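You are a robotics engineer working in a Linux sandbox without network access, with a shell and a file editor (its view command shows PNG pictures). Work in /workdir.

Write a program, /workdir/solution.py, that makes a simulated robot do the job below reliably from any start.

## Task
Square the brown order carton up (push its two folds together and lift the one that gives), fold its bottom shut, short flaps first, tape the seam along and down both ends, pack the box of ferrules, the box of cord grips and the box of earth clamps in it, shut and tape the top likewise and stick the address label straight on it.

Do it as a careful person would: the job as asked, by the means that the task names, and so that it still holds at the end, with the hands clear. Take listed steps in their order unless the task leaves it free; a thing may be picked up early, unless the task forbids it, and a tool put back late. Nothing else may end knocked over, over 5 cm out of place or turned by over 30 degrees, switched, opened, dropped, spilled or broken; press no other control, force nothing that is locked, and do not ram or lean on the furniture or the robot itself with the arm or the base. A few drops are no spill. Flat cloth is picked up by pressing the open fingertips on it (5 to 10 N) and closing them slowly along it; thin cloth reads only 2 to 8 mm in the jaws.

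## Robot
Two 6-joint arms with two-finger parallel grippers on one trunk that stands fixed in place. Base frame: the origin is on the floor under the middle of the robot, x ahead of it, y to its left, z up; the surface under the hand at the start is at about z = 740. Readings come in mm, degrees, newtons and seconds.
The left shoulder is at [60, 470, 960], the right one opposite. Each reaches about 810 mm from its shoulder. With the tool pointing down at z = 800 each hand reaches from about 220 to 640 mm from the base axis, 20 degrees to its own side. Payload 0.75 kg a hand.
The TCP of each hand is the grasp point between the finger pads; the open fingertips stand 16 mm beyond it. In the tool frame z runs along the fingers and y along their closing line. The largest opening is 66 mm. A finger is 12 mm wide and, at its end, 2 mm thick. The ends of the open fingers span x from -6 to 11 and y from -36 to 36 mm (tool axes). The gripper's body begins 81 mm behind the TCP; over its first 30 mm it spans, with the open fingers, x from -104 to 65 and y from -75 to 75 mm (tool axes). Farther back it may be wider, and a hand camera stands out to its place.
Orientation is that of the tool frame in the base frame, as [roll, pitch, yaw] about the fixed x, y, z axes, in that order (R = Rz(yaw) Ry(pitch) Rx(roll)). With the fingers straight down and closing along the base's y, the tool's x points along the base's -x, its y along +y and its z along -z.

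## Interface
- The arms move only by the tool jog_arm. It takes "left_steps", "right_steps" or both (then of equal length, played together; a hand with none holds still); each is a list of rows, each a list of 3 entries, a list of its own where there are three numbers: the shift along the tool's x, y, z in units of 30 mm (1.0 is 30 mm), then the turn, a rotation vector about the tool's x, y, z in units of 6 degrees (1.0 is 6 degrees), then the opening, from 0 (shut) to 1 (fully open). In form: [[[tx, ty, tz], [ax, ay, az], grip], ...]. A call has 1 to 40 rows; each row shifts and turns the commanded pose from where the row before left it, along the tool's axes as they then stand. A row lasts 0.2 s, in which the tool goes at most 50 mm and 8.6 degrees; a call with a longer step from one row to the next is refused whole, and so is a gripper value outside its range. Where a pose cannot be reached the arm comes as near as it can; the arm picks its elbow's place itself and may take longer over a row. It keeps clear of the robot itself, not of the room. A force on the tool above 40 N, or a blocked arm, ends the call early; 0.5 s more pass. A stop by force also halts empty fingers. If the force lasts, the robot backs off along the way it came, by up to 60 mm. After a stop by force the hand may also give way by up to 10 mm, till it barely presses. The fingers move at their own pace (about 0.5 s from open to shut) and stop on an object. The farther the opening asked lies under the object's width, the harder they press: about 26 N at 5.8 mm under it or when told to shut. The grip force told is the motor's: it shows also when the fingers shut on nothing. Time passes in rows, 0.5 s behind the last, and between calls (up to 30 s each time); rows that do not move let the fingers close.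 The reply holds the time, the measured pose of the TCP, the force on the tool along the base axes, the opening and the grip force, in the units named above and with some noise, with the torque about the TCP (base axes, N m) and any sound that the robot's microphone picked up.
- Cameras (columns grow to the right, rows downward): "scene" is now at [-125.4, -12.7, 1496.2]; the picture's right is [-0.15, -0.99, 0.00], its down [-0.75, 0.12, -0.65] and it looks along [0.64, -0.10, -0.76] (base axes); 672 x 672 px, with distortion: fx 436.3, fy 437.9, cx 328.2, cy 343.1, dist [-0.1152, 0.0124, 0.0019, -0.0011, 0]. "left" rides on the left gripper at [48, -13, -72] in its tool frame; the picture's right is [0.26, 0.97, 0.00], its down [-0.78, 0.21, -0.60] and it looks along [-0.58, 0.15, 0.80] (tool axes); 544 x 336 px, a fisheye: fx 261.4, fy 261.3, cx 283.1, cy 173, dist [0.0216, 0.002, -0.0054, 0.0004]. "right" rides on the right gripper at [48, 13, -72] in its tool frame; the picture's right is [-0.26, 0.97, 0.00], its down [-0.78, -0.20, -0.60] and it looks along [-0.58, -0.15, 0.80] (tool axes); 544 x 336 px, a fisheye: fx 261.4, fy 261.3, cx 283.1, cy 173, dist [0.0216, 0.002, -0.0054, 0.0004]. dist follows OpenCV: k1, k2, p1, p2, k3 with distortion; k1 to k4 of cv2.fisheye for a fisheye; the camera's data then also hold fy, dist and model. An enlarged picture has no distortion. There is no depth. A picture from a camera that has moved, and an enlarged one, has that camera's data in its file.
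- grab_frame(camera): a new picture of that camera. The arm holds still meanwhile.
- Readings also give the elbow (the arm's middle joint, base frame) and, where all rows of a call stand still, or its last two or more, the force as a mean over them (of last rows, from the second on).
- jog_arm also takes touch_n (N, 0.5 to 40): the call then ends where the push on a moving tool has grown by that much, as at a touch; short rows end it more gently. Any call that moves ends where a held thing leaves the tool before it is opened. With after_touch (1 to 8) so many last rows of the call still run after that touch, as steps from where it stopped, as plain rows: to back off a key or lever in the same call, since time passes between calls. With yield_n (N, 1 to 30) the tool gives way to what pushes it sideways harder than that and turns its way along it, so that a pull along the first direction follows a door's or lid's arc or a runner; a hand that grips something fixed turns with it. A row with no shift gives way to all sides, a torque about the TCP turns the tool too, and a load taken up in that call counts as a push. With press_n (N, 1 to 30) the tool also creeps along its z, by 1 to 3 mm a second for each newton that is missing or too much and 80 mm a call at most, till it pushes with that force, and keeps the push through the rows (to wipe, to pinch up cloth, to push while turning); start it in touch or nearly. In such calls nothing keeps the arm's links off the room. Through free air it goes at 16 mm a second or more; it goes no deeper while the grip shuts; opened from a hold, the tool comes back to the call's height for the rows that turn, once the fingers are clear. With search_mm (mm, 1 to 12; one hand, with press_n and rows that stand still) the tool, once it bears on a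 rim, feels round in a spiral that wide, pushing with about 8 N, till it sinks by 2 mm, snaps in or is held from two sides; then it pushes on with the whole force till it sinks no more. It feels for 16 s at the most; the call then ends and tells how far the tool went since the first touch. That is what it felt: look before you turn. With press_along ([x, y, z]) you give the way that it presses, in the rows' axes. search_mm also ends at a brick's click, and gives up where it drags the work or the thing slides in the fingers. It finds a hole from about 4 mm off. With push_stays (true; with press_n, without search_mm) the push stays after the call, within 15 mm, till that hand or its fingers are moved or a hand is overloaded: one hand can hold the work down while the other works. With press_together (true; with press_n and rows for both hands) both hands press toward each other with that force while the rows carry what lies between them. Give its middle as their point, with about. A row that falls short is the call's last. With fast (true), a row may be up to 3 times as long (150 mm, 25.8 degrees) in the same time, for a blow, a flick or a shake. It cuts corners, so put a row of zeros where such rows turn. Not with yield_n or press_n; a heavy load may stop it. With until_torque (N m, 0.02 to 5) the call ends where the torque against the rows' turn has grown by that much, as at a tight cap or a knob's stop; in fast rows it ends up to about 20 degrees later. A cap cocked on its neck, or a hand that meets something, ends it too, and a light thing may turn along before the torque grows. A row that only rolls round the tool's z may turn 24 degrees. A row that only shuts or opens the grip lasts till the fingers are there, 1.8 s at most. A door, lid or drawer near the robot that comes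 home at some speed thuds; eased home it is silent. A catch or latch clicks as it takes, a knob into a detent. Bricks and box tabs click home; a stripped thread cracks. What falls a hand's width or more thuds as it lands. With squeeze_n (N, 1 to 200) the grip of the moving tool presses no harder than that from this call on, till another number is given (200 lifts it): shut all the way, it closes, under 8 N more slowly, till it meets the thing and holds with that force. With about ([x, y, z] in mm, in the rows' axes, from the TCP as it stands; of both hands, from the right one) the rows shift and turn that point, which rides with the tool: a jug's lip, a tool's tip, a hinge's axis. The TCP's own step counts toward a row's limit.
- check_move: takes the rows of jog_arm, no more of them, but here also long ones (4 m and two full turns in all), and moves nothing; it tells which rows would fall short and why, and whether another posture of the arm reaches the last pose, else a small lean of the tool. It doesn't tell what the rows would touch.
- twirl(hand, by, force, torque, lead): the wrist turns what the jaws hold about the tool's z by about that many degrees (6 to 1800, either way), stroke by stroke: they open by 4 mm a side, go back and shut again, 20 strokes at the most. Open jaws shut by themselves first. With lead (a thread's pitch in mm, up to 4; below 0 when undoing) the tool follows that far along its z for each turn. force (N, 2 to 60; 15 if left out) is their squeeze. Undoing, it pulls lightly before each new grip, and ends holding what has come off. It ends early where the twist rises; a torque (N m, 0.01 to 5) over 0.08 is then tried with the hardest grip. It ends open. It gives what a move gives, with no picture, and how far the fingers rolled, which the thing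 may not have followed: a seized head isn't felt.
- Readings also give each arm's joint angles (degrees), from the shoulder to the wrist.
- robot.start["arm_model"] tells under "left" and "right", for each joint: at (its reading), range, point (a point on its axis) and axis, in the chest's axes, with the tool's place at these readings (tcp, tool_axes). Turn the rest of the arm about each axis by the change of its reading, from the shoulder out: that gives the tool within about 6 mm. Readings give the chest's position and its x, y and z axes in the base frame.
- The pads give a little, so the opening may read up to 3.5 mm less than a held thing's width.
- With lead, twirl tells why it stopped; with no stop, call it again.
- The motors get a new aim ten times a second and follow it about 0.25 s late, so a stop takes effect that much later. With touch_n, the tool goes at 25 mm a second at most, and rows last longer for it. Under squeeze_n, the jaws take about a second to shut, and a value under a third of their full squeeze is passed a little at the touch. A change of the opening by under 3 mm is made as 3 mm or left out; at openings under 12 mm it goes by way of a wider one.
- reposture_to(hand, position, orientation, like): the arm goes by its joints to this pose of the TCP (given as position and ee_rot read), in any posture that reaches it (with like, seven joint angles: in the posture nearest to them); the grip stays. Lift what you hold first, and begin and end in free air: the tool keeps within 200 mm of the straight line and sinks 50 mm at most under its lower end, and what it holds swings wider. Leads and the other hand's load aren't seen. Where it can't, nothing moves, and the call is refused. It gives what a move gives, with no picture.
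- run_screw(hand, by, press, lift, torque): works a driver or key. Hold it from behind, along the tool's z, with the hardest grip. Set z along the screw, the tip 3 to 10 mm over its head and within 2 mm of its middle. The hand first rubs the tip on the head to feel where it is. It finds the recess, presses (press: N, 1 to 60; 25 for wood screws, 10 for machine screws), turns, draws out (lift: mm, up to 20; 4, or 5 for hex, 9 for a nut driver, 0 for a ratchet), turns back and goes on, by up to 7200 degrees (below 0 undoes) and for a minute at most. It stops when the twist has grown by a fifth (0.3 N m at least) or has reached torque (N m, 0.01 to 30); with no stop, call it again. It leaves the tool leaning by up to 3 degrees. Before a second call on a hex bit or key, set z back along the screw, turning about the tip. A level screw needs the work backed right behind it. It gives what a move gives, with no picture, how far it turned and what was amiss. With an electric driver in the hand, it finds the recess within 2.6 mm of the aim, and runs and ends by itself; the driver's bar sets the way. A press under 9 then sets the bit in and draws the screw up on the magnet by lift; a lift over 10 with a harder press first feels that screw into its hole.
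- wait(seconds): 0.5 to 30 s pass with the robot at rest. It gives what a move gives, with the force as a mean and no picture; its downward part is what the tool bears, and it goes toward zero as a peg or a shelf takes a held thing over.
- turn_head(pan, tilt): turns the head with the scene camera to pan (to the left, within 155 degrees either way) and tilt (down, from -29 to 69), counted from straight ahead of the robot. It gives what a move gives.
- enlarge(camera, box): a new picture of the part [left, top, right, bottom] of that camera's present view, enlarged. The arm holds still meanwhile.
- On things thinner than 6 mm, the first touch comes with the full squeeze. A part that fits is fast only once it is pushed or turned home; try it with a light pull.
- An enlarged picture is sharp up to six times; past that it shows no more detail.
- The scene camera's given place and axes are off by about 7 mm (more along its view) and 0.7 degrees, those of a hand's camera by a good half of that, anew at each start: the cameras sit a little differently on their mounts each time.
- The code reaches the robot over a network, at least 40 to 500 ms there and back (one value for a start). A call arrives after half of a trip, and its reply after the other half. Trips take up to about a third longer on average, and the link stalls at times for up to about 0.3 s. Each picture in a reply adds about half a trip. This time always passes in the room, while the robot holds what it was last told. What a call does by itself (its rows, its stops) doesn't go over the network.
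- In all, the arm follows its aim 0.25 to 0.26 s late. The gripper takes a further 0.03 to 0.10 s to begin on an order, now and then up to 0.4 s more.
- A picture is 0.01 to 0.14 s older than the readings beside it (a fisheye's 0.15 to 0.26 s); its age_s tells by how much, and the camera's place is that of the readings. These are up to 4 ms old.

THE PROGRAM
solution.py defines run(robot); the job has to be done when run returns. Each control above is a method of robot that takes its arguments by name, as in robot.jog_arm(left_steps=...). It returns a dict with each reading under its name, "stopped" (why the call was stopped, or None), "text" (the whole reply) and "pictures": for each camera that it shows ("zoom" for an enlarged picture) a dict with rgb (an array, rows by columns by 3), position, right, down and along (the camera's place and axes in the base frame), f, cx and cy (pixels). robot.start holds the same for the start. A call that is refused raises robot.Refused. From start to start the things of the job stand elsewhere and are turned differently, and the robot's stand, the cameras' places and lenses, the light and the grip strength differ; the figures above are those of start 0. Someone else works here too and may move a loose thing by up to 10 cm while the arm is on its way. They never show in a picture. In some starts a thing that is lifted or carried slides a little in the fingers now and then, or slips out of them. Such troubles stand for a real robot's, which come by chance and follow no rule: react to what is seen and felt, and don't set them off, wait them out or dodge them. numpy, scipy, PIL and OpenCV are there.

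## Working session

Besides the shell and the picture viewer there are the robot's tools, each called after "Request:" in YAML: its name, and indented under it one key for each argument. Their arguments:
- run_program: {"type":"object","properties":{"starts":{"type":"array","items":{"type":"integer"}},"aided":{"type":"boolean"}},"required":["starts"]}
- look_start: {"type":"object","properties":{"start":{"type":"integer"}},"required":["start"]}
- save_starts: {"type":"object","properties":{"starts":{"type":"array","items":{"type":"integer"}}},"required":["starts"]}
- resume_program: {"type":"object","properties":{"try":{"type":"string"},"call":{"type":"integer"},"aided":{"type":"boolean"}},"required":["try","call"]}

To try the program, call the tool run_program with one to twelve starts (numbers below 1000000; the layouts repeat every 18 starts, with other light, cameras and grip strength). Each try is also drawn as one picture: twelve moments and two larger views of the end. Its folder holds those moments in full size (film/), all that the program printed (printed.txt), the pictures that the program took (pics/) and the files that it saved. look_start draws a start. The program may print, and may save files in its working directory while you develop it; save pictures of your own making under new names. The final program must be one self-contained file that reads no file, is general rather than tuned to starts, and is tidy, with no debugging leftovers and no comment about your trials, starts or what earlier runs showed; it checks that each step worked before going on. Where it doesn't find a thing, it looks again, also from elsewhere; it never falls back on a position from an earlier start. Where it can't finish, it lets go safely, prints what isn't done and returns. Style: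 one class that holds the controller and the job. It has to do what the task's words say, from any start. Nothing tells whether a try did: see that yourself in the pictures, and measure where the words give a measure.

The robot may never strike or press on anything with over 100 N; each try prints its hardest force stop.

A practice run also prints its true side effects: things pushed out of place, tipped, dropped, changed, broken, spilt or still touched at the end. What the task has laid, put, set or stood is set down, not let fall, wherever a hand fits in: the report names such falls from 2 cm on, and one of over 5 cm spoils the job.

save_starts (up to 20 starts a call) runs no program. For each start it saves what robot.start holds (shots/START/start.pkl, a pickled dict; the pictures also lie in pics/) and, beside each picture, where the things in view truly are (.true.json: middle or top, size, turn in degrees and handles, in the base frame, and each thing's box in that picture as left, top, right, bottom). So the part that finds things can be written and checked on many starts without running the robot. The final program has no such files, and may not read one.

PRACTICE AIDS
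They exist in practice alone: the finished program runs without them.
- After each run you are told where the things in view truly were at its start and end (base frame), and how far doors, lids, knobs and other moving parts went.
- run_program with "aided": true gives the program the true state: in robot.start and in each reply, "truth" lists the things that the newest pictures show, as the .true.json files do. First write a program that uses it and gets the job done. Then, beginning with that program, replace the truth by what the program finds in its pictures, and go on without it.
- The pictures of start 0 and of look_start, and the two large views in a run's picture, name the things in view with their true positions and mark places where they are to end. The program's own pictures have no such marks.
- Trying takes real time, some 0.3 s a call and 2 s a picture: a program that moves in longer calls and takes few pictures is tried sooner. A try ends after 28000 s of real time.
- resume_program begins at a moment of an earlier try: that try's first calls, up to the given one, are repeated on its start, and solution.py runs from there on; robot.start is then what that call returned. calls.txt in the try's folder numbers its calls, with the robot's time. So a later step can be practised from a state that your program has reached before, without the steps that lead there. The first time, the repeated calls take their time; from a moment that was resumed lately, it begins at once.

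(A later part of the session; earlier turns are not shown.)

```bash
cd /workdir && cat src/d_vision.py src/e_survey.py
```

```text
    # ------------------------------------------------------------------ finding things

    def edge_field(self, image, scale):
        """Per pixel, how clear an edge is there, as the cosine and sine of twice its direction."""
        smooth = cv2.GaussianBlur(np.log(image + 12), (0, 0), scale)
        gx, gy = (cv2.Sobel(smooth, -1, *order) * scale / 8 for order in ((1, 0), (0, 1)))
        xx, yy, xy = (gx * gx).sum(2), (gy * gy).sum(2), (gx * gy).sum(2)
        field = np.dstack([yy - xx, -2 * xy]) / (xx + yy + 0.06 ** 2)[..., None]
        return cv2.GaussianBlur(field, (0, 0), 0.7 * scale)

    def agreement(self, view, field, points, directions, shifts=np.zeros((1, 3))):
        """How much of some edges the picture shows, for each of some shifts, and how much it could show."""
        along = project(view, points + directions) - project(view, points)
        twice = (along[:, 0] + 1j * along[:, 1]) ** 2
        twice /= np.sqrt(abs(twice)) + 1e-9
        seen = sample(field, project(view, points + shifts[:, None]))
        return seen[..., 0] @ twice.real + seen[..., 1] @ twice.imag, abs(twice).sum() + 1e-9

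    def sweep(self, view, faces_at, start, reach, swing, paint=None, keep=3):
        """The likeliest places (x, y, yaw) of a shape, within reach and swing of start."""
        field = self.edge_field(view['rgb'], 2.5)
        span = np.arange(-reach, reach + 1, 5)
        shifts = lattice(span, span, (0,))
        found = []
        for yaw in start[2] + np.arange(-swing, swing + 1, 4):
            faces = faces_at(vec(start[0], start[1], yaw))
            scores, most = self.agreement(view, field, *outline(faces, view['position'], 14), shifts)
            scores /= most
            if paint is not None:
                inside = faces[0, 0] + lattice((0.15, 0.5, 0.85), (0.2, 0.5, 0.8)) @ faces[0, 1:]
                scores += 0.5 * sample(paint, project(view, inside + shifts[:, None])).mean(1)
            found.append((scores.max(), vec(*(start[:2] + shifts[scores.argmax(), :2]), yaw)))
        return [place for _, place in sorted(found, key=lambda item: -item[0])[:keep]]

    def fit_carton(self, view, guess, reach, swing, loose):
        """The carton that fits a view best, and how well.  loose maps flaps to the range of their folds."""
        def shaped(values):
            rest = values[3:] if len(values) > 3 else (guess['angle'], *guess['flaps'])
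            return dict(guess, centre=vec(values[0], values[1], 0), yaw=values[2], angle=rest[0], flaps=list(rest[1:]))

        def measure(values, field):
            seen, most = self.agreement(view, field, *outline(carton_faces(shaped(values)), view['position']))
            return seen[0], most

        def score(values, field):
            seen, most = measure(values, field)
            return seen - 0.2 * most - 0.02 * (values[3] - guess['angle']) ** 2

        coarse, fine = (self.edge_field(view['rgb'], scale) for scale in (2, 1))
        flat = guess['angle'] < 10
        steps = vec(3, 3, 1.5, 0 if flat else 2, *[4 * (i in loose) for i in range(4)])
        fits = []
        for place in self.sweep(view, lambda v: carton_faces(shaped(v)), vec(*guess['centre'][:2], guess['yaw']),
                                reach, swing):
            values = climb(lambda v: score(v, coarse), np.r_[place, guess['angle'], guess['flaps']],
                           steps * (np.arange(8) < 4), 2)[0]
            for i, (low, high) in loose.items():
                trials = [np.where(np.arange(8) == 4 + i, fold, values) for fold in np.arange(low, high + 1, 2.5)]
                values = max(trials, key=lambda v: score(v, fine))
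            fits.append((score(values, fine), values))
        values = climb(lambda v: score(v, fine), max(fits, key=lambda fit: fit[0])[1], steps / 2)[0]
        seen, most = measure(values, fine)
        return shaped(values), seen / most

    def fit_block(self, view, size, z, start, reach, swing, paint):
        """The place (x, y, yaw) of a block whose top is at z and has the colour that paint marks, and how well it fits."""
        def faces_at(values):
            return block_faces(level(values, z), values[2], size)[:5 if size[2] else 1]

        def score(values):
            faces = faces_at(values)
            seen, most = self.agreement(view, fine, *outline(faces[:1], view['position'], 4))
            inside = faces[0, 0] + lattice(np.linspace(0.08, 0.92, 5), np.linspace(0.1, 0.9, 4)) @ faces[0, 1:]
            return seen[0] / most * min(1, 0.3 + sample(paint, project(view, inside)).mean())

        fine = self.edge_field(view['rgb'], 1.2)
        places = self.sweep(view, faces_at, start, reach, swing, paint, keep=5)
        return max((climb(score, place, (2, 2, 2)) for place in places), key=lambda fit: fit[1])

    def colours(self, image):
        """Masks of the colours by which the things are known."""
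        smooth = cv2.GaussianBlur(image, (0, 0), 1)
        hue, saturation, value = cv2.split(cv2.cvtColor(smooth, cv2.COLOR_RGB2HSV))
        masks = {'blue': (abs(hue - 220) < 25) & (saturation > 0.35) & (value > 35),
                 'green': (abs(hue - 135) < 42) & (saturation > 0.28) & (value > 35),
                 'orange': (abs(hue - 29) < 12) & (saturation > 0.68) & (value > 60),
                 'white': (saturation < 0.3) & (value > 140),
                 'brown': (abs(hue - 31) < 12) & (abs(saturation - 0.45) < 0.17) & (value > 70),
                 'wood': (abs(hue - 36) < 14) & (abs(saturation - 0.5) < 0.18) & (value > 70),
                 'dark': value < 95}
        return {name: mask.astype(np.float32) for name, mask in masks.items()}

    def blobs(self, mask, grid, least, bridge=3):
        """The patches of a mask as arrays of places, the largest first."""
        closed = cv2.morphologyEx(mask.astype(np.uint8), cv2.MORPH_CLOSE, np.ones((bridge, bridge)))
        _, labels, stats, _ = cv2.connectedComponentsWithStats(cv2.morphologyEx(closed, cv2.MORPH_OPEN, np.ones((3, 3))))
        return [grid[labels == label] for label in np.argsort(-stats[1:, 4]) + 1 if stats[label, 4] >= least]

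    def rectangle(self, places):
        """Middle, heading of the long side, length and width of the rectangle round some places."""
        middle, (first, second), yaw = cv2.minAreaRect(places[:, :2].astype(np.float32))
        return vec(*middle, places[0, 2]), wrap(yaw + 90 * (first < second), 180), max(first, second), min(first, second)

    def find_gun(self, views):
        """The middle and heading of the lying tape gun, from its green hub and handle."""
        grid = self.table_grid(794)
        masks = self.colours(self.plan_view(views, grid))
        patches = self.blobs(masks['green'], grid, 1200)
        eye = views[0]['position']
        for hub, handle in itertools.permutations(patches[:6], 2):
            middle, _, length, width = self.rectangle(hub)
            rear = on_height(eye, handle - eye, 775).mean(0)
            if 45 < width and length < 85 and self.rectangle(handle)[2] > 90 and abs(norm((middle - rear)[:2]) - 130) < 22:
                yaw = bearing(hub.mean(0) - rear) - 10.4
                return {'centre': level(hub.mean(0) - spin(Z * yaw) @ vec(35, 7.5, 0), 769), 'yaw': yaw}
        return None

    def find_tray(self, views):
        grid = self.table_grid(748)
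        for patch in self.blobs(self.colours(self.plan_view(views, grid))['blue'], grid, 5000, bridge=9):
            middle, yaw, length, width = self.rectangle(patch)
            if 230 < length < 330 and 120 < width < 175:
                return {'centre': middle, 'yaw': yaw}
        return None

    def find_label(self, views):
        """The middle of the label on its feeder and the heading from its free end into the feeder."""
        grid = self.table_grid(815)
        masks = self.colours(self.plan_view(views, grid))
        for patch in self.blobs(masks['white'], grid, 3000, bridge=7):
            middle, yaw, length, width = self.rectangle(patch)
            if abs(length - 100) < 12 and abs(width - 64) < 10:
                beside = middle + lattice((-15, 10, 35), (-43, 43), (0,)) @ spin(Z * yaw).T
                if self.colours(self.plan_view(views, beside[None]))['dark'].mean() > 0.5:
                    return {'centre': middle, 'yaw': yaw}
        return None

    def find_surroundings(self, views):
        """The table's near edge, and the leaflet and the cloth as obstacles."""
        grid = self.table_grid(step=2)
        masks = self.colours(self.plan_view(views, grid))
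        lane = (grid[0, :, 1] > self.gun['centre'][1] + 100) & (grid[0, :, 1] < self.tray['centre'][1] - 100)
        self.near = grid[np.argmax(np.convolve(masks['wood'][:, lane].mean(1) > 0.8, np.ones(8), 'valid') == 8), 0, 0]
        self.far = grid[-1, 0, 0]
        for patch in self.blobs(masks['white'] * (grid[..., 0] > 480), grid, 1500)[:1]:
            ends = [patch[np.argmin(patch @ vec(1, side * 0.7, 0))] for side in (1, -1)]
            if norm(ends[1] - ends[0]) > 250:
                yaw = bearing(ends[1] - ends[0]) - 90
                self.far = min(end[0] for end in ends)
                for back in (0, 30, 60, 90):
                    top = level((ends[0] + ends[1]) / 2 + (back + 60) * heading(yaw), 800 + 2.3 * back)
                    self.obstacles[f'leaflet {back}'] = (top, yaw, 60, 212)
        for patch in self.blobs(masks['orange'] * (grid[..., 1] > self.tray['centre'][1]), grid, 1000)[:1]:
            corner = patch.min(0)
            self.obstacles['cloth'] = (level(corner + (130, 120, 0), 855), 0, 150, 130)

    def find_box(self, view, name, start, reach, swing, z=744):
        size = BOXES[name]
        paint = self.colours(view['rgb'])['brown' if name == 'ferrules' else 'white']
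        place, quality = self.fit_block(view, size, z + size[2], start, reach, swing, paint)
        return {'centre': level(place, z + size[2]), 'yaw': wrap(place[2], 180), 'quality': quality}

    def white_balance(self, views):
        """The gains that give the bare table its usual colour."""
        image = self.plan_view(views, self.table_grid(step=4))
        wood = image[self.woody(image)]
        return WOOD / np.median(wood[wood.sum(1) > np.percentile(wood.sum(1), 45)], axis=0)

    def table_views(self):
        return [self.look(vec(450, y, TABLE), 250) for y in (-530, -240, 50, 340)]

    def mark_obstacles(self):
        self.obstacles['tray'] = (level(self.tray['centre'], 790), self.tray['yaw'], 125, 56)
        self.obstacles['feeder'] = (level(self.label['centre'] + 22 * heading(self.label['yaw']), 817),
                                    self.label['yaw'], 72, 61)
        for name, top, *halves in (('roll', (35, 7.5, 29), 55, 55), ('handle', (-90, -16, 18), 65, 15),
                                   ('roller', (115, -35, 29), 40, 28)):
            self.obstacles[name] = (self.gun['centre'] + spin(self.gun['yaw'] * Z) @ top, self.gun['yaw'], *halves)

    def locate(self, *states, loose=None, reach=30, swing=12, **expected):
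        """Finds the carton in one of some states, near where it is expected or else farther off."""
        guesses = [{**self.carton, **expected, **state} for state in states or [{}]]
        best = None
        for reach, swing in ((reach, swing), (130, 44)):
            view = self.look(level(guesses[0]['centre'], TABLE + (5 if guesses[0]['angle'] < 10 else 100)), 190 + reach)
            for guess in guesses:
                fit = self.fit_carton(view, guess, reach, swing, loose or {})
                best = fit if best is None or fit[1] > best[1] else best
                if best[1] > 0.36:
                    break
            if best[1] > 0.28:
                break
        if best[1] < 0.17:
            raise RuntimeError('the carton is not to be seen as expected')
        self.view = view
        return self.note_carton(best[0])

    def note_carton(self, carton):
        self.carton = carton
        faces = carton_faces(self.carton)
        corners = np.vstack([faces[:, 0], faces[:, 0] + faces[:, 2], faces.sum(1)])
        extent = abs((corners - self.carton['centre']) @ spin(Z * self.carton['yaw'])).max(0)
        self.obstacles['carton'] = (level(self.carton['centre'], extent[2]), self.carton['yaw'], *extent[:2])
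        return self.carton

    def survey(self):
        """Finds all things of the job and calibrates the arms against the scene camera."""
        self.park()
        for _ in range(3):
            line = vec(420, -120, 800) - self.robot.start['pictures']['scene']['position']
            self.robot.turn_head(pan=bearing(line), tilt=float(np.degrees(np.arcsin(-unit(line)[2]))))
            self.overview = self.camera(self.robot.grab_frame(camera='scene')['pictures']['scene'])
            self.tint = self.tint * self.white_balance([dict(self.overview, rgb=self.overview['rgb'] * self.tint)])
            views = self.table_views()
            self.gun, self.tray, self.label = self.find_gun(views), self.find_tray(views), self.find_label(views)
            if not (self.gun and self.tray and self.label):
                continue
            self.carton = {'lie': 'tube', 'angle': 2, 'flaps': [0] * 4, 'yaw': 0,
                           'centre': level((self.gun['centre'] + self.tray['centre']) / 2, 0)}
            if self.calibrate(views, self.locate(reach=130, swing=32)):
                break
        else:
            raise RuntimeError('the things of the job could not be made out')
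        views = [dict(view, **{key: self.camera(self.overview, self.scene_error)[key] for key in ('position', 'axes')})
                 for view in views]
        self.gun, self.tray, self.label = (self.find_gun(views) or self.gun, self.find_tray(views) or self.tray,
                                           self.find_label(views) or self.label)
        self.find_surroundings(views)
        self.mark_obstacles()
        del self.obstacles['unknown']
        self.locate()
```

```bash
cd /workdir && cat src/f_square.py src/g_flaps.py src/i_turn.py
```

```text
    # ------------------------------------------------------------------ squaring the carton up

    def tray_edge(self):
        return self.tray['centre'][1] - 146 * abs(sind(self.tray['yaw'])) - 71 * abs(cosd(self.tray['yaw']))

    def taping_site(self):
        return vec(max(378, self.near + 90), min(-155, self.tray_edge() - 100), 0)

    def drag_blank(self):
        """Slides the flat carton to where both hands reach its folds."""
        site = vec(max(325, self.near + 105), self.tray_edge() - 228, 0)
        site[1] = np.clip(self.gun['centre'][1] + 300, site[1], site[1] + 12)
        for _ in range(3):
            if norm(self.carton['centre'] - site) < 14 and abs(self.carton['yaw']) < 5:
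                return
            carton = self.approach(self.locate, lambda carton: {
                'right': (level(carton['centre'], 815), frame(-Z, -heading(carton['yaw'])), 66)})
            start, axes = level(carton['centre'], 749), frame(-Z, -heading(carton['yaw']))
            push = 3.5 * unit(site - carton['centre']) - 10 * Z
            self.move(10, right=[(start + 12 * Z, axes), (start, axes, 66, -10 * Z)])
            self.move(10, 2, right=[(level(site, 749), frame(-Z, -X), 66, push)] * 2 + [(level(site, 830), None)])
            self.locate(centre=site, yaw=0)

    def fold_poses(self, carton):
        """Poses of the shut left fingers at the left fold and of the outer right finger at the right fold."""
        ahead = heading(carton['yaw'])
        right = np.cross(ahead, Z)
        fold = level(carton['centre'] - (100 + 70 * cosd(carton['angle'])) * right, TABLE)

        def stop(out, up, lean=20, roll=None):
            roll = reach if roll is None else roll
            lean = min(lean, 23 - roll / 5)
            axes = frame(spin(roll * right) @ (sind(lean) * right - cosd(lean) * Z), spin(-roll * Z) @ right)
            return fold - out * right + up * Z - 3 * axes[:, 0], axes, 0

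        def fork(angle, out, up, lean=15):
            axes = frame(-sind(lean) * right - cosd(lean) * Z, -ahead)
            corner = fold + (200 + 140 * cosd(angle) + out) * right + (3.5 + 140 * sind(angle) + up) * Z
            return corner + 33 * axes[:, 1], axes, 66

        reach = next((roll for roll in (0, 8, 16, 24) if all(
            inverse('left', *stop(-25, up, roll=roll)[:2]) is not None for up in (0, 60))), 30)
        return fold, right, stop, fork

    def push_folds(self):
        """Pushes the folds together, lifts the right one, and bends the tube past square, since it springs back."""
        def plan(carton):
            _, _, stop, fork = self.fold_poses(carton)
            return {'left': stop(12, 60), 'right': fork(carton['angle'], 16, 55)}

        carton = self.approach(self.locate, plan)
        fold, right, stop, fork = self.fold_poses(carton)
        start = carton['angle']
        flat = start < 10
        self.move(8, rest=2, left=stop(12, -4), right=fork(start, 16, -15 if flat else 0))
        floor = -4 + self.miss('left')[2]
        rise = self.miss('right')[2] - 7 if flat else 0
        self.move(4, rest=2, left=stop(7, floor - 2), right=fork(start, 10, rise))
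        self.settle('right')
        self.move(3, left=stop(2.5, floor - 2), right=fork(start, 0, rise))
        arc = [step for step in ((2, 9, 8, 20, 15), (12, 14, 12, 20, 15), (12, 20, 13, 20, 15), (20, 20, 13, 20, 15),
                                 (30, 16, 12, 20, 15), (45, 12, 9, 22, 15), (60, 9, 7, 24, 18), (76, 6, 6, 24, 14))
               if step[0] >= start]
        for angle, push, brace, left_lean, right_lean in arc:
            toward = unit((200 + 140 * cosd(angle)) * right + 140 * sind(angle) * Z)
            self.move(5, rest=2, left=(*stop(2.5, floor - 2, left_lean), brace * toward - 3 * Z),
                      right=(*fork(angle, -2, rise, right_lean), -push * toward))
        self.move(5, left=[stop(5, floor - 2, 24), stop(17, floor + 2, 24)],
                  right=[(*fork(angle, -2, rise, 12), -3 * right - 10 * Z) for angle in (80, 86)])
        self.move(15, rest=0, left=[stop(28, 50, 24), stop(70, 170, 24)])
        self.park('left')
        self.move(6, right=[(*fork(angle, -2, rise, lean), -push * (0.2 * right + Z)) for angle, lean, push in
                            ((95, 10, 10), (110, 5, 6), (120, 2, 5), (130, 0, 4), (141, 0, 4))])
        self.now = self.robot.wait(seconds=4)
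        self.move(8, right=[fork(125, 0, 5, 0), fork(105, 8, 12, 0), fork(80, 15, 25, 0), fork(80, 25, 70, 0)])
        self.park()
        return level(fold, 0), right

    def square(self):
        if self.carton['angle'] < 10:
            self.drag_blank()
        if self.carton['angle'] < 78:
            fold, right = self.push_folds()
            self.locate(*[{'angle': angle, 'centre': fold + (100 + 70 * cosd(angle)) * right} for angle in (87, 65, 40, 2)])
        if self.carton['angle'] < 78:
            raise RuntimeError('the carton is not square')

    def stand(self):
        """Takes the lying tube by its upper bottom flap and stands it bottom up."""
        def held(carton, centre, tip_up, turn=0, bend=20, back=0):
            ahead = heading(carton['yaw'])
            left = np.cross(Z, ahead)
            body = spin(turn * Z) @ spin(tip_up * left)
            flap = body @ spin(bend * left)
            fingers = cosd(15) * ahead + sind(15) * left
            axes = flap @ frame(fingers, np.cross(-Z, fingers))
            hinge = centre + body @ (72 * sind(carton['angle']) * Z - 57.5 * ahead - 70 * cosd(carton['angle']) * left)
            return hinge - 43 * flap @ ahead - back * axes[:, 2], axes

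        def lying(carton):
            return level(carton['centre'], TABLE + 3.5 + 70 * sind(carton['angle']))

        if self.carton['lie'] == 'tube':
            carton = self.approach(self.locate, lambda carton: {'right': (*held(carton, lying(carton), 0, back=48), 66)})
            centre, site, turn = lying(carton), self.taping_site(), -90 - carton['yaw']
            tip, axes = held(carton, centre, 0)
            self.move(10, right=[(tip - 8 * Z, axes), (tip - 8 * Z, axes, 25), (tip, axes, 10)])
            self.grip('right', 0)
            way = []
            for part in np.linspace(0.04, 1, 25):
                angle, turned = np.interp(part, (0, 0.55, 0.75), (0, 75, 90)), np.interp(part, (0.42, 0.95), (0, 1))
                height = 125.5 * sind(angle) + 73.5 * cosd(angle) + np.interp(part, (0, 0.4), (4, 24))
                way.append(held(carton, level(centre + turned ** 2 * (site - centre), TABLE + height), angle, turned * turn))
            down = level(site, TABLE + 124.5)
            self.move(18, 5, right=way)
            self.move(6, right=[held(carton, down, 90, turn), held(carton, down, 90, turn, bend=0)])
            self.grip('right', 40)
            self.move(12, right=held(carton, down, 90, turn, bend=0, back=70))
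            self.park()
            self.locate({'lie': 'legs', 'centre': site, 'yaw': 0, 'angle': carton['angle']}, {})
        if self.carton['lie'] != 'legs':
            raise RuntimeError('the carton does not stand')

    # ------------------------------------------------------------------ folding the flaps

    def hinge(self, carton, flap):
        """The middle of a flap's hinge, and the way into the carton from there."""
        inward = heading(carton['yaw'] - 90 * flap)
        height = {'legs': 179, 'upright': 114.5}[carton['lie']] + 4 * (flap % 2)
        return level(carton['centre'] - (70 if flap % 2 else 100) * inward, TABLE + height), inward

    def see_flaps(self, *flaps):
        return self.locate(loose={flap: (-10, 110) for flap in flaps})

    def turn_short_flap(self, flap):
        """Turns a short flap in between the fingers, and pushes it on with the outer one."""
        def pose(carton, angle, radius, lean, opening):
            hinge, inward = self.hinge(carton, flap)
            ahead, across = heading(carton['yaw']), np.cross(Z, inward)
            left = np.cross(Z, ahead)
            axes = spin(lean * across) @ spin(15 * ahead) @ frame(-Z, -left)
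            inner = axes[:, 1] * np.sign(axes[:, 1] @ spin(lean * across) @ inward)
            return hinge + 10 * left + radius * spin(angle * across) @ Z + opening / 2 * inner, axes, opening

        def plan(carton):
            return {'right': (*pose(carton, start, 100, start, 0)[:2], 46)}

        start = max(0, self.carton['flaps'][flap])
        carton = self.approach(lambda: self.carton if start else self.locate(), plan)
        if start < 30:
            self.move(15, right=(*pose(carton, start, 47, start, 0)[:2], 46))
            self.grip('right', 0)
            way = [pose(carton, angle, 47, angle, 0) for angle in np.arange(start + 5, 58, 5)]
            way += [pose(carton, 55, 46, 55 - 5 * i, 11 * i) for i in range(1, 7)]
            self.move(12, 8, rest=0, right=way)
        self.move(8, 8, right=[pose(carton, angle, radius, 0, 66) for angle, radius in
                               ((58, 46), (75, 42), (90, 40), (105, 42), (118, 46), (90, 42), (60, 46), (25, 100))])

    def crease(self, flap, gap):
        """Squeezes a short flap against the inside of its wall, so that it springs back no higher than level."""
        def pose(carton, inside, up, opening):
            hinge, inward = self.hinge(carton, flap)
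            left = np.cross(Z, heading(carton['yaw']))
            axes = spin(-6 * np.cross(Z, inward)) @ frame(-Z, -left)
            inner = axes[:, 1] * np.sign(axes[:, 1] @ inward)
            return hinge + 5 * left + inside * inward + up * Z - opening / 2 * inner, axes, opening

        carton = self.carton
        self.travel(right=pose(carton, 90, 92, 66))
        self.move(12, right=[pose(carton, 45, 45, 66), pose(carton, 45, -28, 66)])
        self.move(5, rest=3, right=[pose(carton, opening - 8, -28, opening) for opening in (56, 48, 40, 32, 26, gap)])
        self.move(12, right=[pose(carton, 45, -28, 66), pose(carton, 45, 45, 66), pose(carton, 90, 92, 66)])

    def wedge_long_flap(self, flap):
        """Wedges a long flap over with the slanted back of the shut fingers, and pushes it flat."""
        def pose(inside, up, lean):
            return hinge + inside * inward + up * Z, spin(lean * np.cross(Z, inward)) @ frame(-Z, -ahead), 0

        def on_edge(angle, up):
            lean, run = np.interp(angle, (10, 45), (18, 35)), np.interp(angle, (0, 55), (16, 34))
            return pose(70 * sind(angle) - run * cosd(67 - lean) - 5, 70 * cosd(angle) - run * sind(67 - lean) + 3 + up, lean)

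        hinge, inward = self.hinge(self.carton, flap)
        ahead = heading(self.carton['yaw'])
        hinge = hinge - 25 * ahead
        start = np.clip(self.carton['flaps'][flap], -10, 50)
        self.travel(right=on_edge(start, 36))
        self.move(5, right=[on_edge(angle, -8) for angle in np.arange(start, 56, 5)] +
                  [pose(25, 5, 24), pose(28, -1, 12), pose(36, -7, 5)])
        self.move(12, right=[pose(34, 30, 5), pose(28, 85, 10)])

    def fold_flaps(self):
        """Folds the short flaps in for good, and the long ones as far as they will stay."""
        self.see_flaps(0, 1, 2, 3)
        for gap in (20, 17, 14):
            high = [flap for flap in (0, 2) if self.carton['flaps'][flap] < 84]
            if not high or max(self.carton['flaps'][1::2]) > 30:
                break
            for flap in high:
                if self.carton['flaps'][flap] < 50:
                    self.turn_short_flap(flap)
                    self.carton['flaps'][flap] = 70
                    self.park()
                    self.see_flaps(flap)
                if self.carton['flaps'][flap] >= 50:
                    self.crease(flap, gap)
                    self.carton['flaps'][flap] = 90
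            self.park()
            self.see_flaps(0, 2)
        if min(self.carton['flaps'][::2]) < 80 and max(self.carton['flaps'][1::2]) <= 30:
            raise RuntimeError('a short flap stands too high')
        for flap in (3, 1) * 2:
            if self.carton['flaps'][flap] < 40:
                self.wedge_long_flap(flap)
                self.park()
                self.see_flaps(flap)
        if min(self.carton['flaps'][1::2]) < 35:
            raise RuntimeError('a long flap stands too high')

    # ------------------------------------------------------------------ turning and pushing the carton

    def quarter_turn(self, height, lifted, landed, end):
        """Squeezes the long walls between both hands' fingertips and tips the carton away from the robot."""
        def poses(spot, yaw, turned, gap, squeeze=0):
            left = heading(yaw + 90)
            return {hand: (spot + side * (73.5 + gap) * left, spin((turned + 5) * left) @ frame(-side * left, -Z), 0,
                           squeeze * (0.15 * Z - side * left)) for hand, side in SIDE.items()}

        def spot(carton):
            return level(carton['centre'] - 55 * heading(carton['yaw']), TABLE + height)

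        carton = self.approach(self.locate, lambda carton: {
            hand: pose[:3] for hand, pose in poses(spot(carton) + 10 * Z, carton['yaw'], 0, 30).items()})
        start, yaw = spot(carton), carton['yaw']
        self.move(10, **poses(start, yaw, 0, 10))
        self.settle(*SIDE)
        self.move(4, rest=2, **poses(start, yaw, 0, -1.5, 6))
        way = [poses(level((start + end) / 2, TABLE + lifted - 30), yaw / 2, 40, -1.5, 6),
               poses(level(end, TABLE + lifted), 0, 90, -1.5, 6)]
        self.move(7, 4, rest=2, **{hand: [pose[hand] for pose in way] for hand in SIDE})
        self.move(7, rest=2, **poses(level(end, TABLE + landed), 0, 90, -1.5, 6))
        self.move(6, **poses(level(end, TABLE + landed + 2), 0, 90, 12))
        self.move(15, **poses(level(end, TABLE + landed + 60), 0, 80, 40))
        self.park()

    def turn_over(self):
        site = vec(max(345, self.near + 90), self.tray_edge() - 192, 0)
        if self.carton['lie'] == 'legs':
            self.quarter_turn(125.5, 255, 156, site + 25 * X)
            self.locate({'lie': 'side', 'flaps': [0] * 4, 'angle': 90, 'centre': site + 25 * X, 'yaw': 0}, {})
        if self.carton['lie'] == 'side':
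            self.quarter_turn(122, 230, 114, site - 18 * X)
            self.locate({'lie': 'upright', 'centre': site, 'yaw': 0}, {})
        if self.carton['lie'] != 'upright':
            raise RuntimeError('the carton is not upright')

    def push_carton(self, y):
        """Pushes the upright carton sideways with two fingertips, which also sets it straight."""
        def pose(centre, yaw, gap, up=0):
            push = -SIDE[hand] * heading(yaw + 90)
            return level(centre - (73.5 + gap) * push, 803 + up), frame(cosd(42) * push - sind(42) * Z, Z), 66

        if abs(self.carton['centre'][1] - y) > 12:
            hand = 'left' if self.carton['centre'][1] > y else 'right'
            carton = self.approach(self.locate, lambda carton: {hand: pose(carton['centre'], carton['yaw'], 22, 25)})
            end = vec(carton['centre'][0], y, 0)
            self.move(8, rest=3, **{hand: [pose(carton['centre'], carton['yaw'], 8), pose(end, 0, -1)]})
            self.move(15, **{hand: pose(end, 0, 40, 45)})
            self.park()
            self.locate(centre=end, yaw=0)
```

```bash
cd /workdir && cat src/h_tape.py src/j_pack.py
```

```text
    # ------------------------------------------------------------------ taping

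    def gun_grasp(self, gun, offset=np.zeros(3)):
        """The right hand's pose at the lying gun, shifted in the gun's own axes."""
        turn = spin(gun['yaw'] * Z)
        return gun['centre'] + turn @ (self.hold[0] + offset), turn @ self.hold[1]

    def gun_pose(self, roller, ahead, tilt):
        """The right hand's pose that has the gun on edge, with its nose tilted down and its roller at a place."""
        nose = cosd(tilt) * ahead - sind(tilt) * Z
        turn = np.column_stack([nose, sind(tilt) * ahead + cosd(tilt) * Z, np.cross(ahead, Z)])
        return roller + turn @ (self.hold[0] - ROLLER), turn @ self.hold[1], 0

    def set_hold(self, tip, lean):
        """Notes where in the gun's own axes the fingertips hold it, and how far back the hand leans."""
        self.hold = (tip, frame(vec(sind(lean), 0, -cosd(lean)), -X))
        self.lever['right'] = (ROLLER - tip) @ self.hold[1]

    def see_gun(self):
        for radius in (210, 330):
            gun = self.find_gun([self.look(self.gun['centre'], radius)])
            if gun:
                self.gun = gun
                self.mark_obstacles()
                return gun
        raise RuntimeError('the tape gun is not to be seen')

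    def take_gun(self):
        gun = self.see_gun()
        for lean in (38, 41, 34):
            self.set_hold(vec(-38, -16, -14), lean)
            q = inverse('right', *self.gun_grasp(gun))
            if q is not None and abs(q[4] - self.offset['right'][4]) > 4:
                break
        self.travel(right=(*self.gun_grasp(gun, vec(-130, 0, 150)), 66))
        gun = self.see_gun()
        self.travel(right=(*self.gun_grasp(gun, vec(-35, 0, 62)), 66))
        self.settle('right')
        self.move(22, rest=2, right=self.gun_grasp(gun))
        self.settle('right')
        self.grip('right', 0, 4)
        if not 16 < self.width('right') < 30:
            self.grip('right', 66)
            self.move(22, right=self.gun_grasp(gun, vec(-35, 0, 70)))
            raise RuntimeError('the tape gun was missed')
        self.holding['right'] = 'gun'
        self.load['right'] = ((vec(15, -5, 0) - self.hold[0]) @ self.hold[1], 4.5)
        self.move(25, right=self.gun_grasp(gun, 75 * Z))
        self.set_hold(vec(-33, -16, -14), 44)
        self.carried['right'] = (np.vstack(GUN_PARTS) - self.hold[0]) @ self.hold[1]
        for part in ('roll', 'handle', 'roller'):
            del self.obstacles[part]

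    def see_hold(self):
        """Shows the gun edge-on to the scene camera, to learn how it has settled in the fingers."""
        place = vec(450, min(self.carton['centre'][1] - 150, -300), 950)
        self.travel(right=self.gun_pose(place, heading(bearing(place - self.overview['position'])), 62))
        tip, axes = self.pose('right')
        view = self.look(tip, 210)
        masks = self.colours(view['rgb'])
        other = (masks['orange'] + masks['green'] + masks['dark']) == 0

        def score(values):
            held = frame(vec(sind(values[2]), 0, -cosd(values[2])), -X)
            total = 0
            for part, colour in zip(GUN_PARTS, ('orange', 'green')):
                pixels = project(view, tip + (part - (values[0], -16, values[1])) @ held @ axes.T)
                shape = cv2.fillConvexPoly(np.zeros(other.shape, np.uint8),
                                           cv2.convexHull(np.int32(16 * pixels)), 1, cv2.LINE_8, 4) > 0
                total += (masks[colour][shape].sum() - other[shape].sum()) / np.sqrt(shape.sum() + 1) / 100
            return total

        values, quality = climb(score, (-33, -14, 44), (4, 4, 3), 4)
        if quality < 0.8 or self.width('right') < 12:
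            raise RuntimeError('the tape gun is not in the hand as it should be')
        self.set_hold(vec(values[0], -16, values[1]), values[2])

    def put_gun_back(self):
        if self.width('right') > 12:
            self.travel(right=(*self.gun_grasp(self.gun, 70 * Z), 0))
            self.settle('right')
            self.move(12, right=[self.gun_grasp(self.gun, 12 * Z), self.gun_grasp(self.gun, 5 * Z)])
            self.load['right'] = (np.zeros(3), 0)
            self.move(rest=2, right=self.gun_grasp(self.gun, -Z))
            self.grip('right', 66, 4)
            self.move(22, right=self.gun_grasp(self.gun, vec(-40, 0, 66)))
        self.empty('right')
        self.mark_obstacles()

    def lid(self):
        """The middle of the shut flaps' upper face, the way along the seam and the way to the left."""
        ahead = heading(self.carton['yaw'])
        return level(self.carton['centre'], self.hinge(self.carton, 1)[0][2] + 3.5), ahead, np.cross(Z, ahead)

    def hold_flaps(self, along, aside, turn):
        """Lays the shut left fingers across the seam, and so shuts the long flaps and holds the carton down."""
        top, ahead, left = self.lid()
        axes, spot = spin(turn * Z) @ frame(-sind(66) * left - cosd(66) * Z, Z), top + along * ahead + aside * left
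        if min(self.carton['flaps'][1::2]) < 80:
            self.travel(left=(spot - 18 * left + 85 * Z, axes, 0))
            self.move(6, left=[(spot - 18 * left + 50 * Z, axes), (spot - 6 * left + 22 * Z, axes, 0, -3 * Z)])
        else:
            self.travel(left=(spot + 40 * Z, axes, 0))
        self.move(6, rest=2, left=(spot + 5 * Z, axes, 0, -16 * Z))
        self.locate(flaps=[90] * 4, reach=15)

    def lift_left(self):
        self.move(15, rest=0, left=(self.target('left')[0] + 45 * Z, None))

    def roll(self, *points, speed=8):
        """Takes the roller through (along the seam, above the lid, tilt, push along, push down); True if tape ripped off."""
        top, ahead, _ = self.lid()
        self.heard = ''
        if not self.move(speed, 3, rest=2, right=[
                (*self.gun_pose(top + self.drift + along * ahead + up * Z, ahead, tilt), push * ahead - down * Z)
                for along, up, tilt, push, down in points]):
            raise RuntimeError('the tape gun was stopped')
        return 'rip' in self.heard

    def press_roller(self, point, normal):
        """Presses the roller on a face, and learns from where it comes to rest where that face is."""
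        left = self.lid()[2]
        for _ in range(3):
            self.roll(point, speed=5)
            miss = self.miss('right')
            self.drift = self.drift + np.clip(miss @ normal, -8, 8) * normal - 0.7 * (miss @ left) * left
            if abs(miss @ normal) < 2.5:
                break
        self.drift = np.clip(self.drift, -16, 16)

    def begin_stroke(self, along, up, tilt, flipped):
        top, ahead, _ = self.lid()
        self.drift = np.zeros(3)
        self.travel(0.8, right=(*self.gun_pose(top + along * ahead + up * Z, ahead, tilt), flipped))
        self.settle('right')

    def tape_far_half(self, push):
        """Tapes up the far end and along the seam to its middle.  True if tape ripped off on the end."""
        ahead = self.lid()[1]
        self.begin_stroke(132, 45, 74, False)
        self.roll((140, 0, 86, 0, 0), (136, -52, 93, 0, 0), (122, -52, 93, 0, 0), speed=12)
        self.press_roller((115.5, -52, 93, -push, 0), ahead)
        ripped = self.roll((115.5, -52, 93, -push, 0), (115.5, -16, 93, -push, 0), speed=6)
        self.roll((115.5, -3, 92, -push, 0), (111, 9, 89, -push, 3), (100, 14, 85, -1, 4), (92, 12, 82, 0, 6), speed=5)
        self.press_roller((90, 12, 82, 0, 7), Z)
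        self.roll((-28, 12, 76, -1, 7))
        self.roll((-20, 65, 76, 0, 0), speed=15)
        return ripped

    def tape_near_half(self, push):
        """Tapes from the seam's middle along it and down the near end."""
        ahead = self.lid()[1]
        self.begin_stroke(-5, 60, 24, True)
        self.roll((0, 20, 24, 0, 0), speed=12)
        self.press_roller((0, 12, 24, 0, 5), Z)
        self.roll((-100, 12, 20, -0.5, 5), (-111, 9, 18, 1, 3), (-118, -2, 17, 2, 1), (-119, -12, 17, 0, 0), speed=7)
        self.press_roller((-115.5, -12, 17, push, 0), ahead)
        self.roll((-115.5, 0, 17, push, 0), (-115.5, -50, 20, push, 1), speed=5)
        self.roll((-135, -45, 20, 0, 0), (-150, 40, 22, 0, 0), speed=15)

    def see_tape(self):
        """Whether the far and the near half of the seam, the latter with its end, are covered."""
        self.locate(flaps=[90] * 4, loose={1: (40, 90), 3: (40, 90)})
        top, ahead, left = self.lid()
        seam = top + lattice(np.arange(-90, 91, 10), (-12, 12), (0,)) @ np.array([ahead, left, Z])
        end = top + lattice((-103.5,), (-12, 12), (-12, -22, -32)) @ np.array([ahead, left, Z])
        covered = sample(self.colours(self.view['rgb'])['orange'], project(self.view, np.vstack([seam, end]))) > 0.5
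        rows = covered[:len(seam)].reshape(-1, 2).any(1)
        return rows[8:].all(), rows[:9].all() and covered[len(seam):].mean() > 0.6

    def tape(self):
        """Shuts the long flaps, and tapes the seam and both its ends in two overlapping strips."""
        if not self.holding['right']:
            self.take_gun()
        for push in (4.3, 5, 5.5):
            if all(self.taped.values()):
                break
            self.see_hold()
            self.see_flaps(1, 3)
            if not (self.taped['far end'] and self.taped['far half']):
                self.hold_flaps(-75, -16, 0)
                self.taped['far end'] |= self.tape_far_half(push)
                self.lift_left()
            if not self.taped['near half']:
                self.hold_flaps(55, 6, 10)
                self.tape_near_half(push + 1)
                self.lift_left()
            self.park('left')
            self.travel(right=self.gun_pose(vec(450, min(self.carton['centre'][1] - 150, -300), 950), heading(-25), 62))
            self.taped['far half'], self.taped['near half'] = self.see_tape()
        self.put_gun_back()
        self.park()
        if not all(self.taped.values()):
            raise RuntimeError('the tape does not cover the seam and its ends')
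        self.taped = dict.fromkeys(self.taped, False)

    # ------------------------------------------------------------------ packing

    def see_box(self, name):
        """A box where it was last seen, or else anywhere round about."""
        best = None
        known = self.boxes.get(name)
        searches = [(known['centre'], known['yaw'], 15, 8)] if known else []
        searches += [(self.tray['centre'], self.tray['yaw'] + 90, 115, 16), ((known or self.tray)['centre'], 0, 190, 88)]
        for centre, yaw, reach, swing in searches:
            box = self.find_box(self.look(level(centre, 780), 100 + reach), name, vec(*centre[:2], yaw), reach, swing)
            best = box if best is None or box['quality'] > best['quality'] else best
            if best['quality'] > 0.5:
                break
        if best['quality'] < 0.3:
            raise RuntimeError(f'the box of {name} is not to be seen')
        self.boxes[name] = best
        return best

    def box_grasp(self, name, box, end, lean, skew, back=0):
        """Fingertips near one end of a box, with the hand leaning toward its other end."""
        toward = end * heading(box['yaw'] + skew)
        axes = frame(-cosd(lean) * Z - sind(lean) * toward, toward)
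        tip = box['centre'] - (BOXES[name][0] / 2 - 28) * end * heading(box['yaw']) - 16 * Z
        return tip - back * axes[:, 2], axes, 66

    def packing_way(self, hand, name, carton):
        """Poses from above the carton down to where a box is let go; the first two go to the ends, rolled a little."""
        slot = {'ferrules': -1, 'cord grips': 1, 'earth clamps': 0}[name]
        length, _, height = BOXES[name]
        ahead = heading(carton['yaw'])
        left = np.cross(Z, ahead)
        side = SIDE[hand] * left
        low = TABLE + 7 + height - 16 + (9 if slot else 3)
        return [(level(carton['centre'] + slot * along * ahead - across * side, z),
                 spin(-roll * slot * left) @ frame(-cosd(lean) * Z - sind(lean) * side, side))
                for along, across, z, lean, roll in ((25, length / 2 - 28, 980, 40, 6), (30, length / 2 - 26, 920, 32, 9),
                                                     (46, 33, low + 50, 27, 15), (52, 33, low, 27, 15))]

    def plan_pick(self, hand, name, box, skews=(0,)):
        return self.best_posture(hand, ((choice, [self.box_grasp(name, box, *choice, back) for back in (0, 70)])
                                        for skew in skews for choice in itertools.product((1, -1), (34, 40, 46), (skew,))),
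                                 ignore=('tray',))

    def reaches_carton(self, hand, carton):
        return all(inverse(hand, *pose) is not None for name in BOXES for pose in self.packing_way(hand, name, carton))

    def take_box(self, hand, name, skews=(0,)):
        def plan(box):
            choice[:] = self.plan_pick(hand, name, box, skews) or ()
            if not choice:
                raise RuntimeError(f'the box of {name} is out of reach')
            return {hand: self.box_grasp(name, box, *choice, 70)}

        choice = []
        box = self.approach(lambda: self.see_box(name), plan)
        tip, axes, _ = self.box_grasp(name, box, *choice)
        self.move(12, **{hand: (tip - 26 * axes[:, 2], axes)})
        self.settle(hand)
        self.move(8, **{hand: (tip, axes)})
        self.grip(hand, 0, 4)
        if abs(self.width(hand) + 2 - BOXES[name][1]) > 7 + abs(choice[2]) / 3:
            self.grip(hand, 66)
            self.move(15, **{hand: (tip - 70 * axes[:, 2], axes)})
            raise RuntimeError(f'the box of {name} was missed')
        self.holding[hand] = (name, tip, axes)
        corners = block_faces(box['centre'], box['yaw'], BOXES[name])
        self.carried[hand] = (np.vstack([corners[:, 0], corners.sum(1)]) - tip) @ axes
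        self.move(12, **{hand: (tip + 70 * Z, axes)})

    def set_box_down(self, hand, tip, axes):
        self.travel(**{hand: (tip + 70 * Z, axes, 0)})
        self.move(8, rest=2, **{hand: (tip, axes)})
        self.grip(hand, 66)
        self.empty(hand)
        self.move(15, **{hand: (tip - 70 * axes[:, 2], axes)})

    def put_in(self, hand, name):
        way = self.packing_way(hand, name, self.carton)
        self.travel(0.8, **{hand: (*way[0], 0)})
        self.settle(hand)
        if self.width(hand) < 20:
            self.empty(hand)
            raise RuntimeError(f'the box of {name} has slipped out')
        self.move(10, **{hand: way[1:3]})
        self.move(6, rest=2, **{hand: way[3]})
        self.grip(hand, min(66, BOXES[name][1] + 7), 4)
        self.empty(hand)
        self.packed.append(name)
        self.move(12, **{hand: way[2::-1]})

    def pack(self, name):
        if name in self.packed:
            return
        self.locate()
        beside_tray = dict(self.carton, yaw=0, centre=vec(self.carton['centre'][0], min(-75, self.tray_edge() - 84), 0))
        hand = 'left' if self.reaches_carton('left', beside_tray) else 'right'
        if hand == 'right' and not self.plan_pick(hand, name, self.see_box(name)):
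            self.take_box('left', name, (0, 12, -12, 24, -24))
            self.hand_over(name)
        self.take_box(hand, name)
        if hand == 'left' and not self.packed:
            self.park(hand)
            self.push_carton(beside_tray['centre'][1])
        self.put_in(hand, name)
        self.park()

    def hand_over(self, name):
        """Sets a box down from the left hand on the spot that the ferrules have left, where the right hand reaches it."""
        _, tip, axes = self.holding['left']
        box = self.boxes[name]
        spot = min((self.tray['centre'] + end * 92 * heading(self.tray['yaw']) for end in (1, -1)), key=lambda place: place[0])
        shift = level(spot - box['centre'], 0)
        self.set_box_down('left', tip + shift, axes)
        self.boxes[name] = dict(box, centre=box['centre'] + shift)
        self.park()
```

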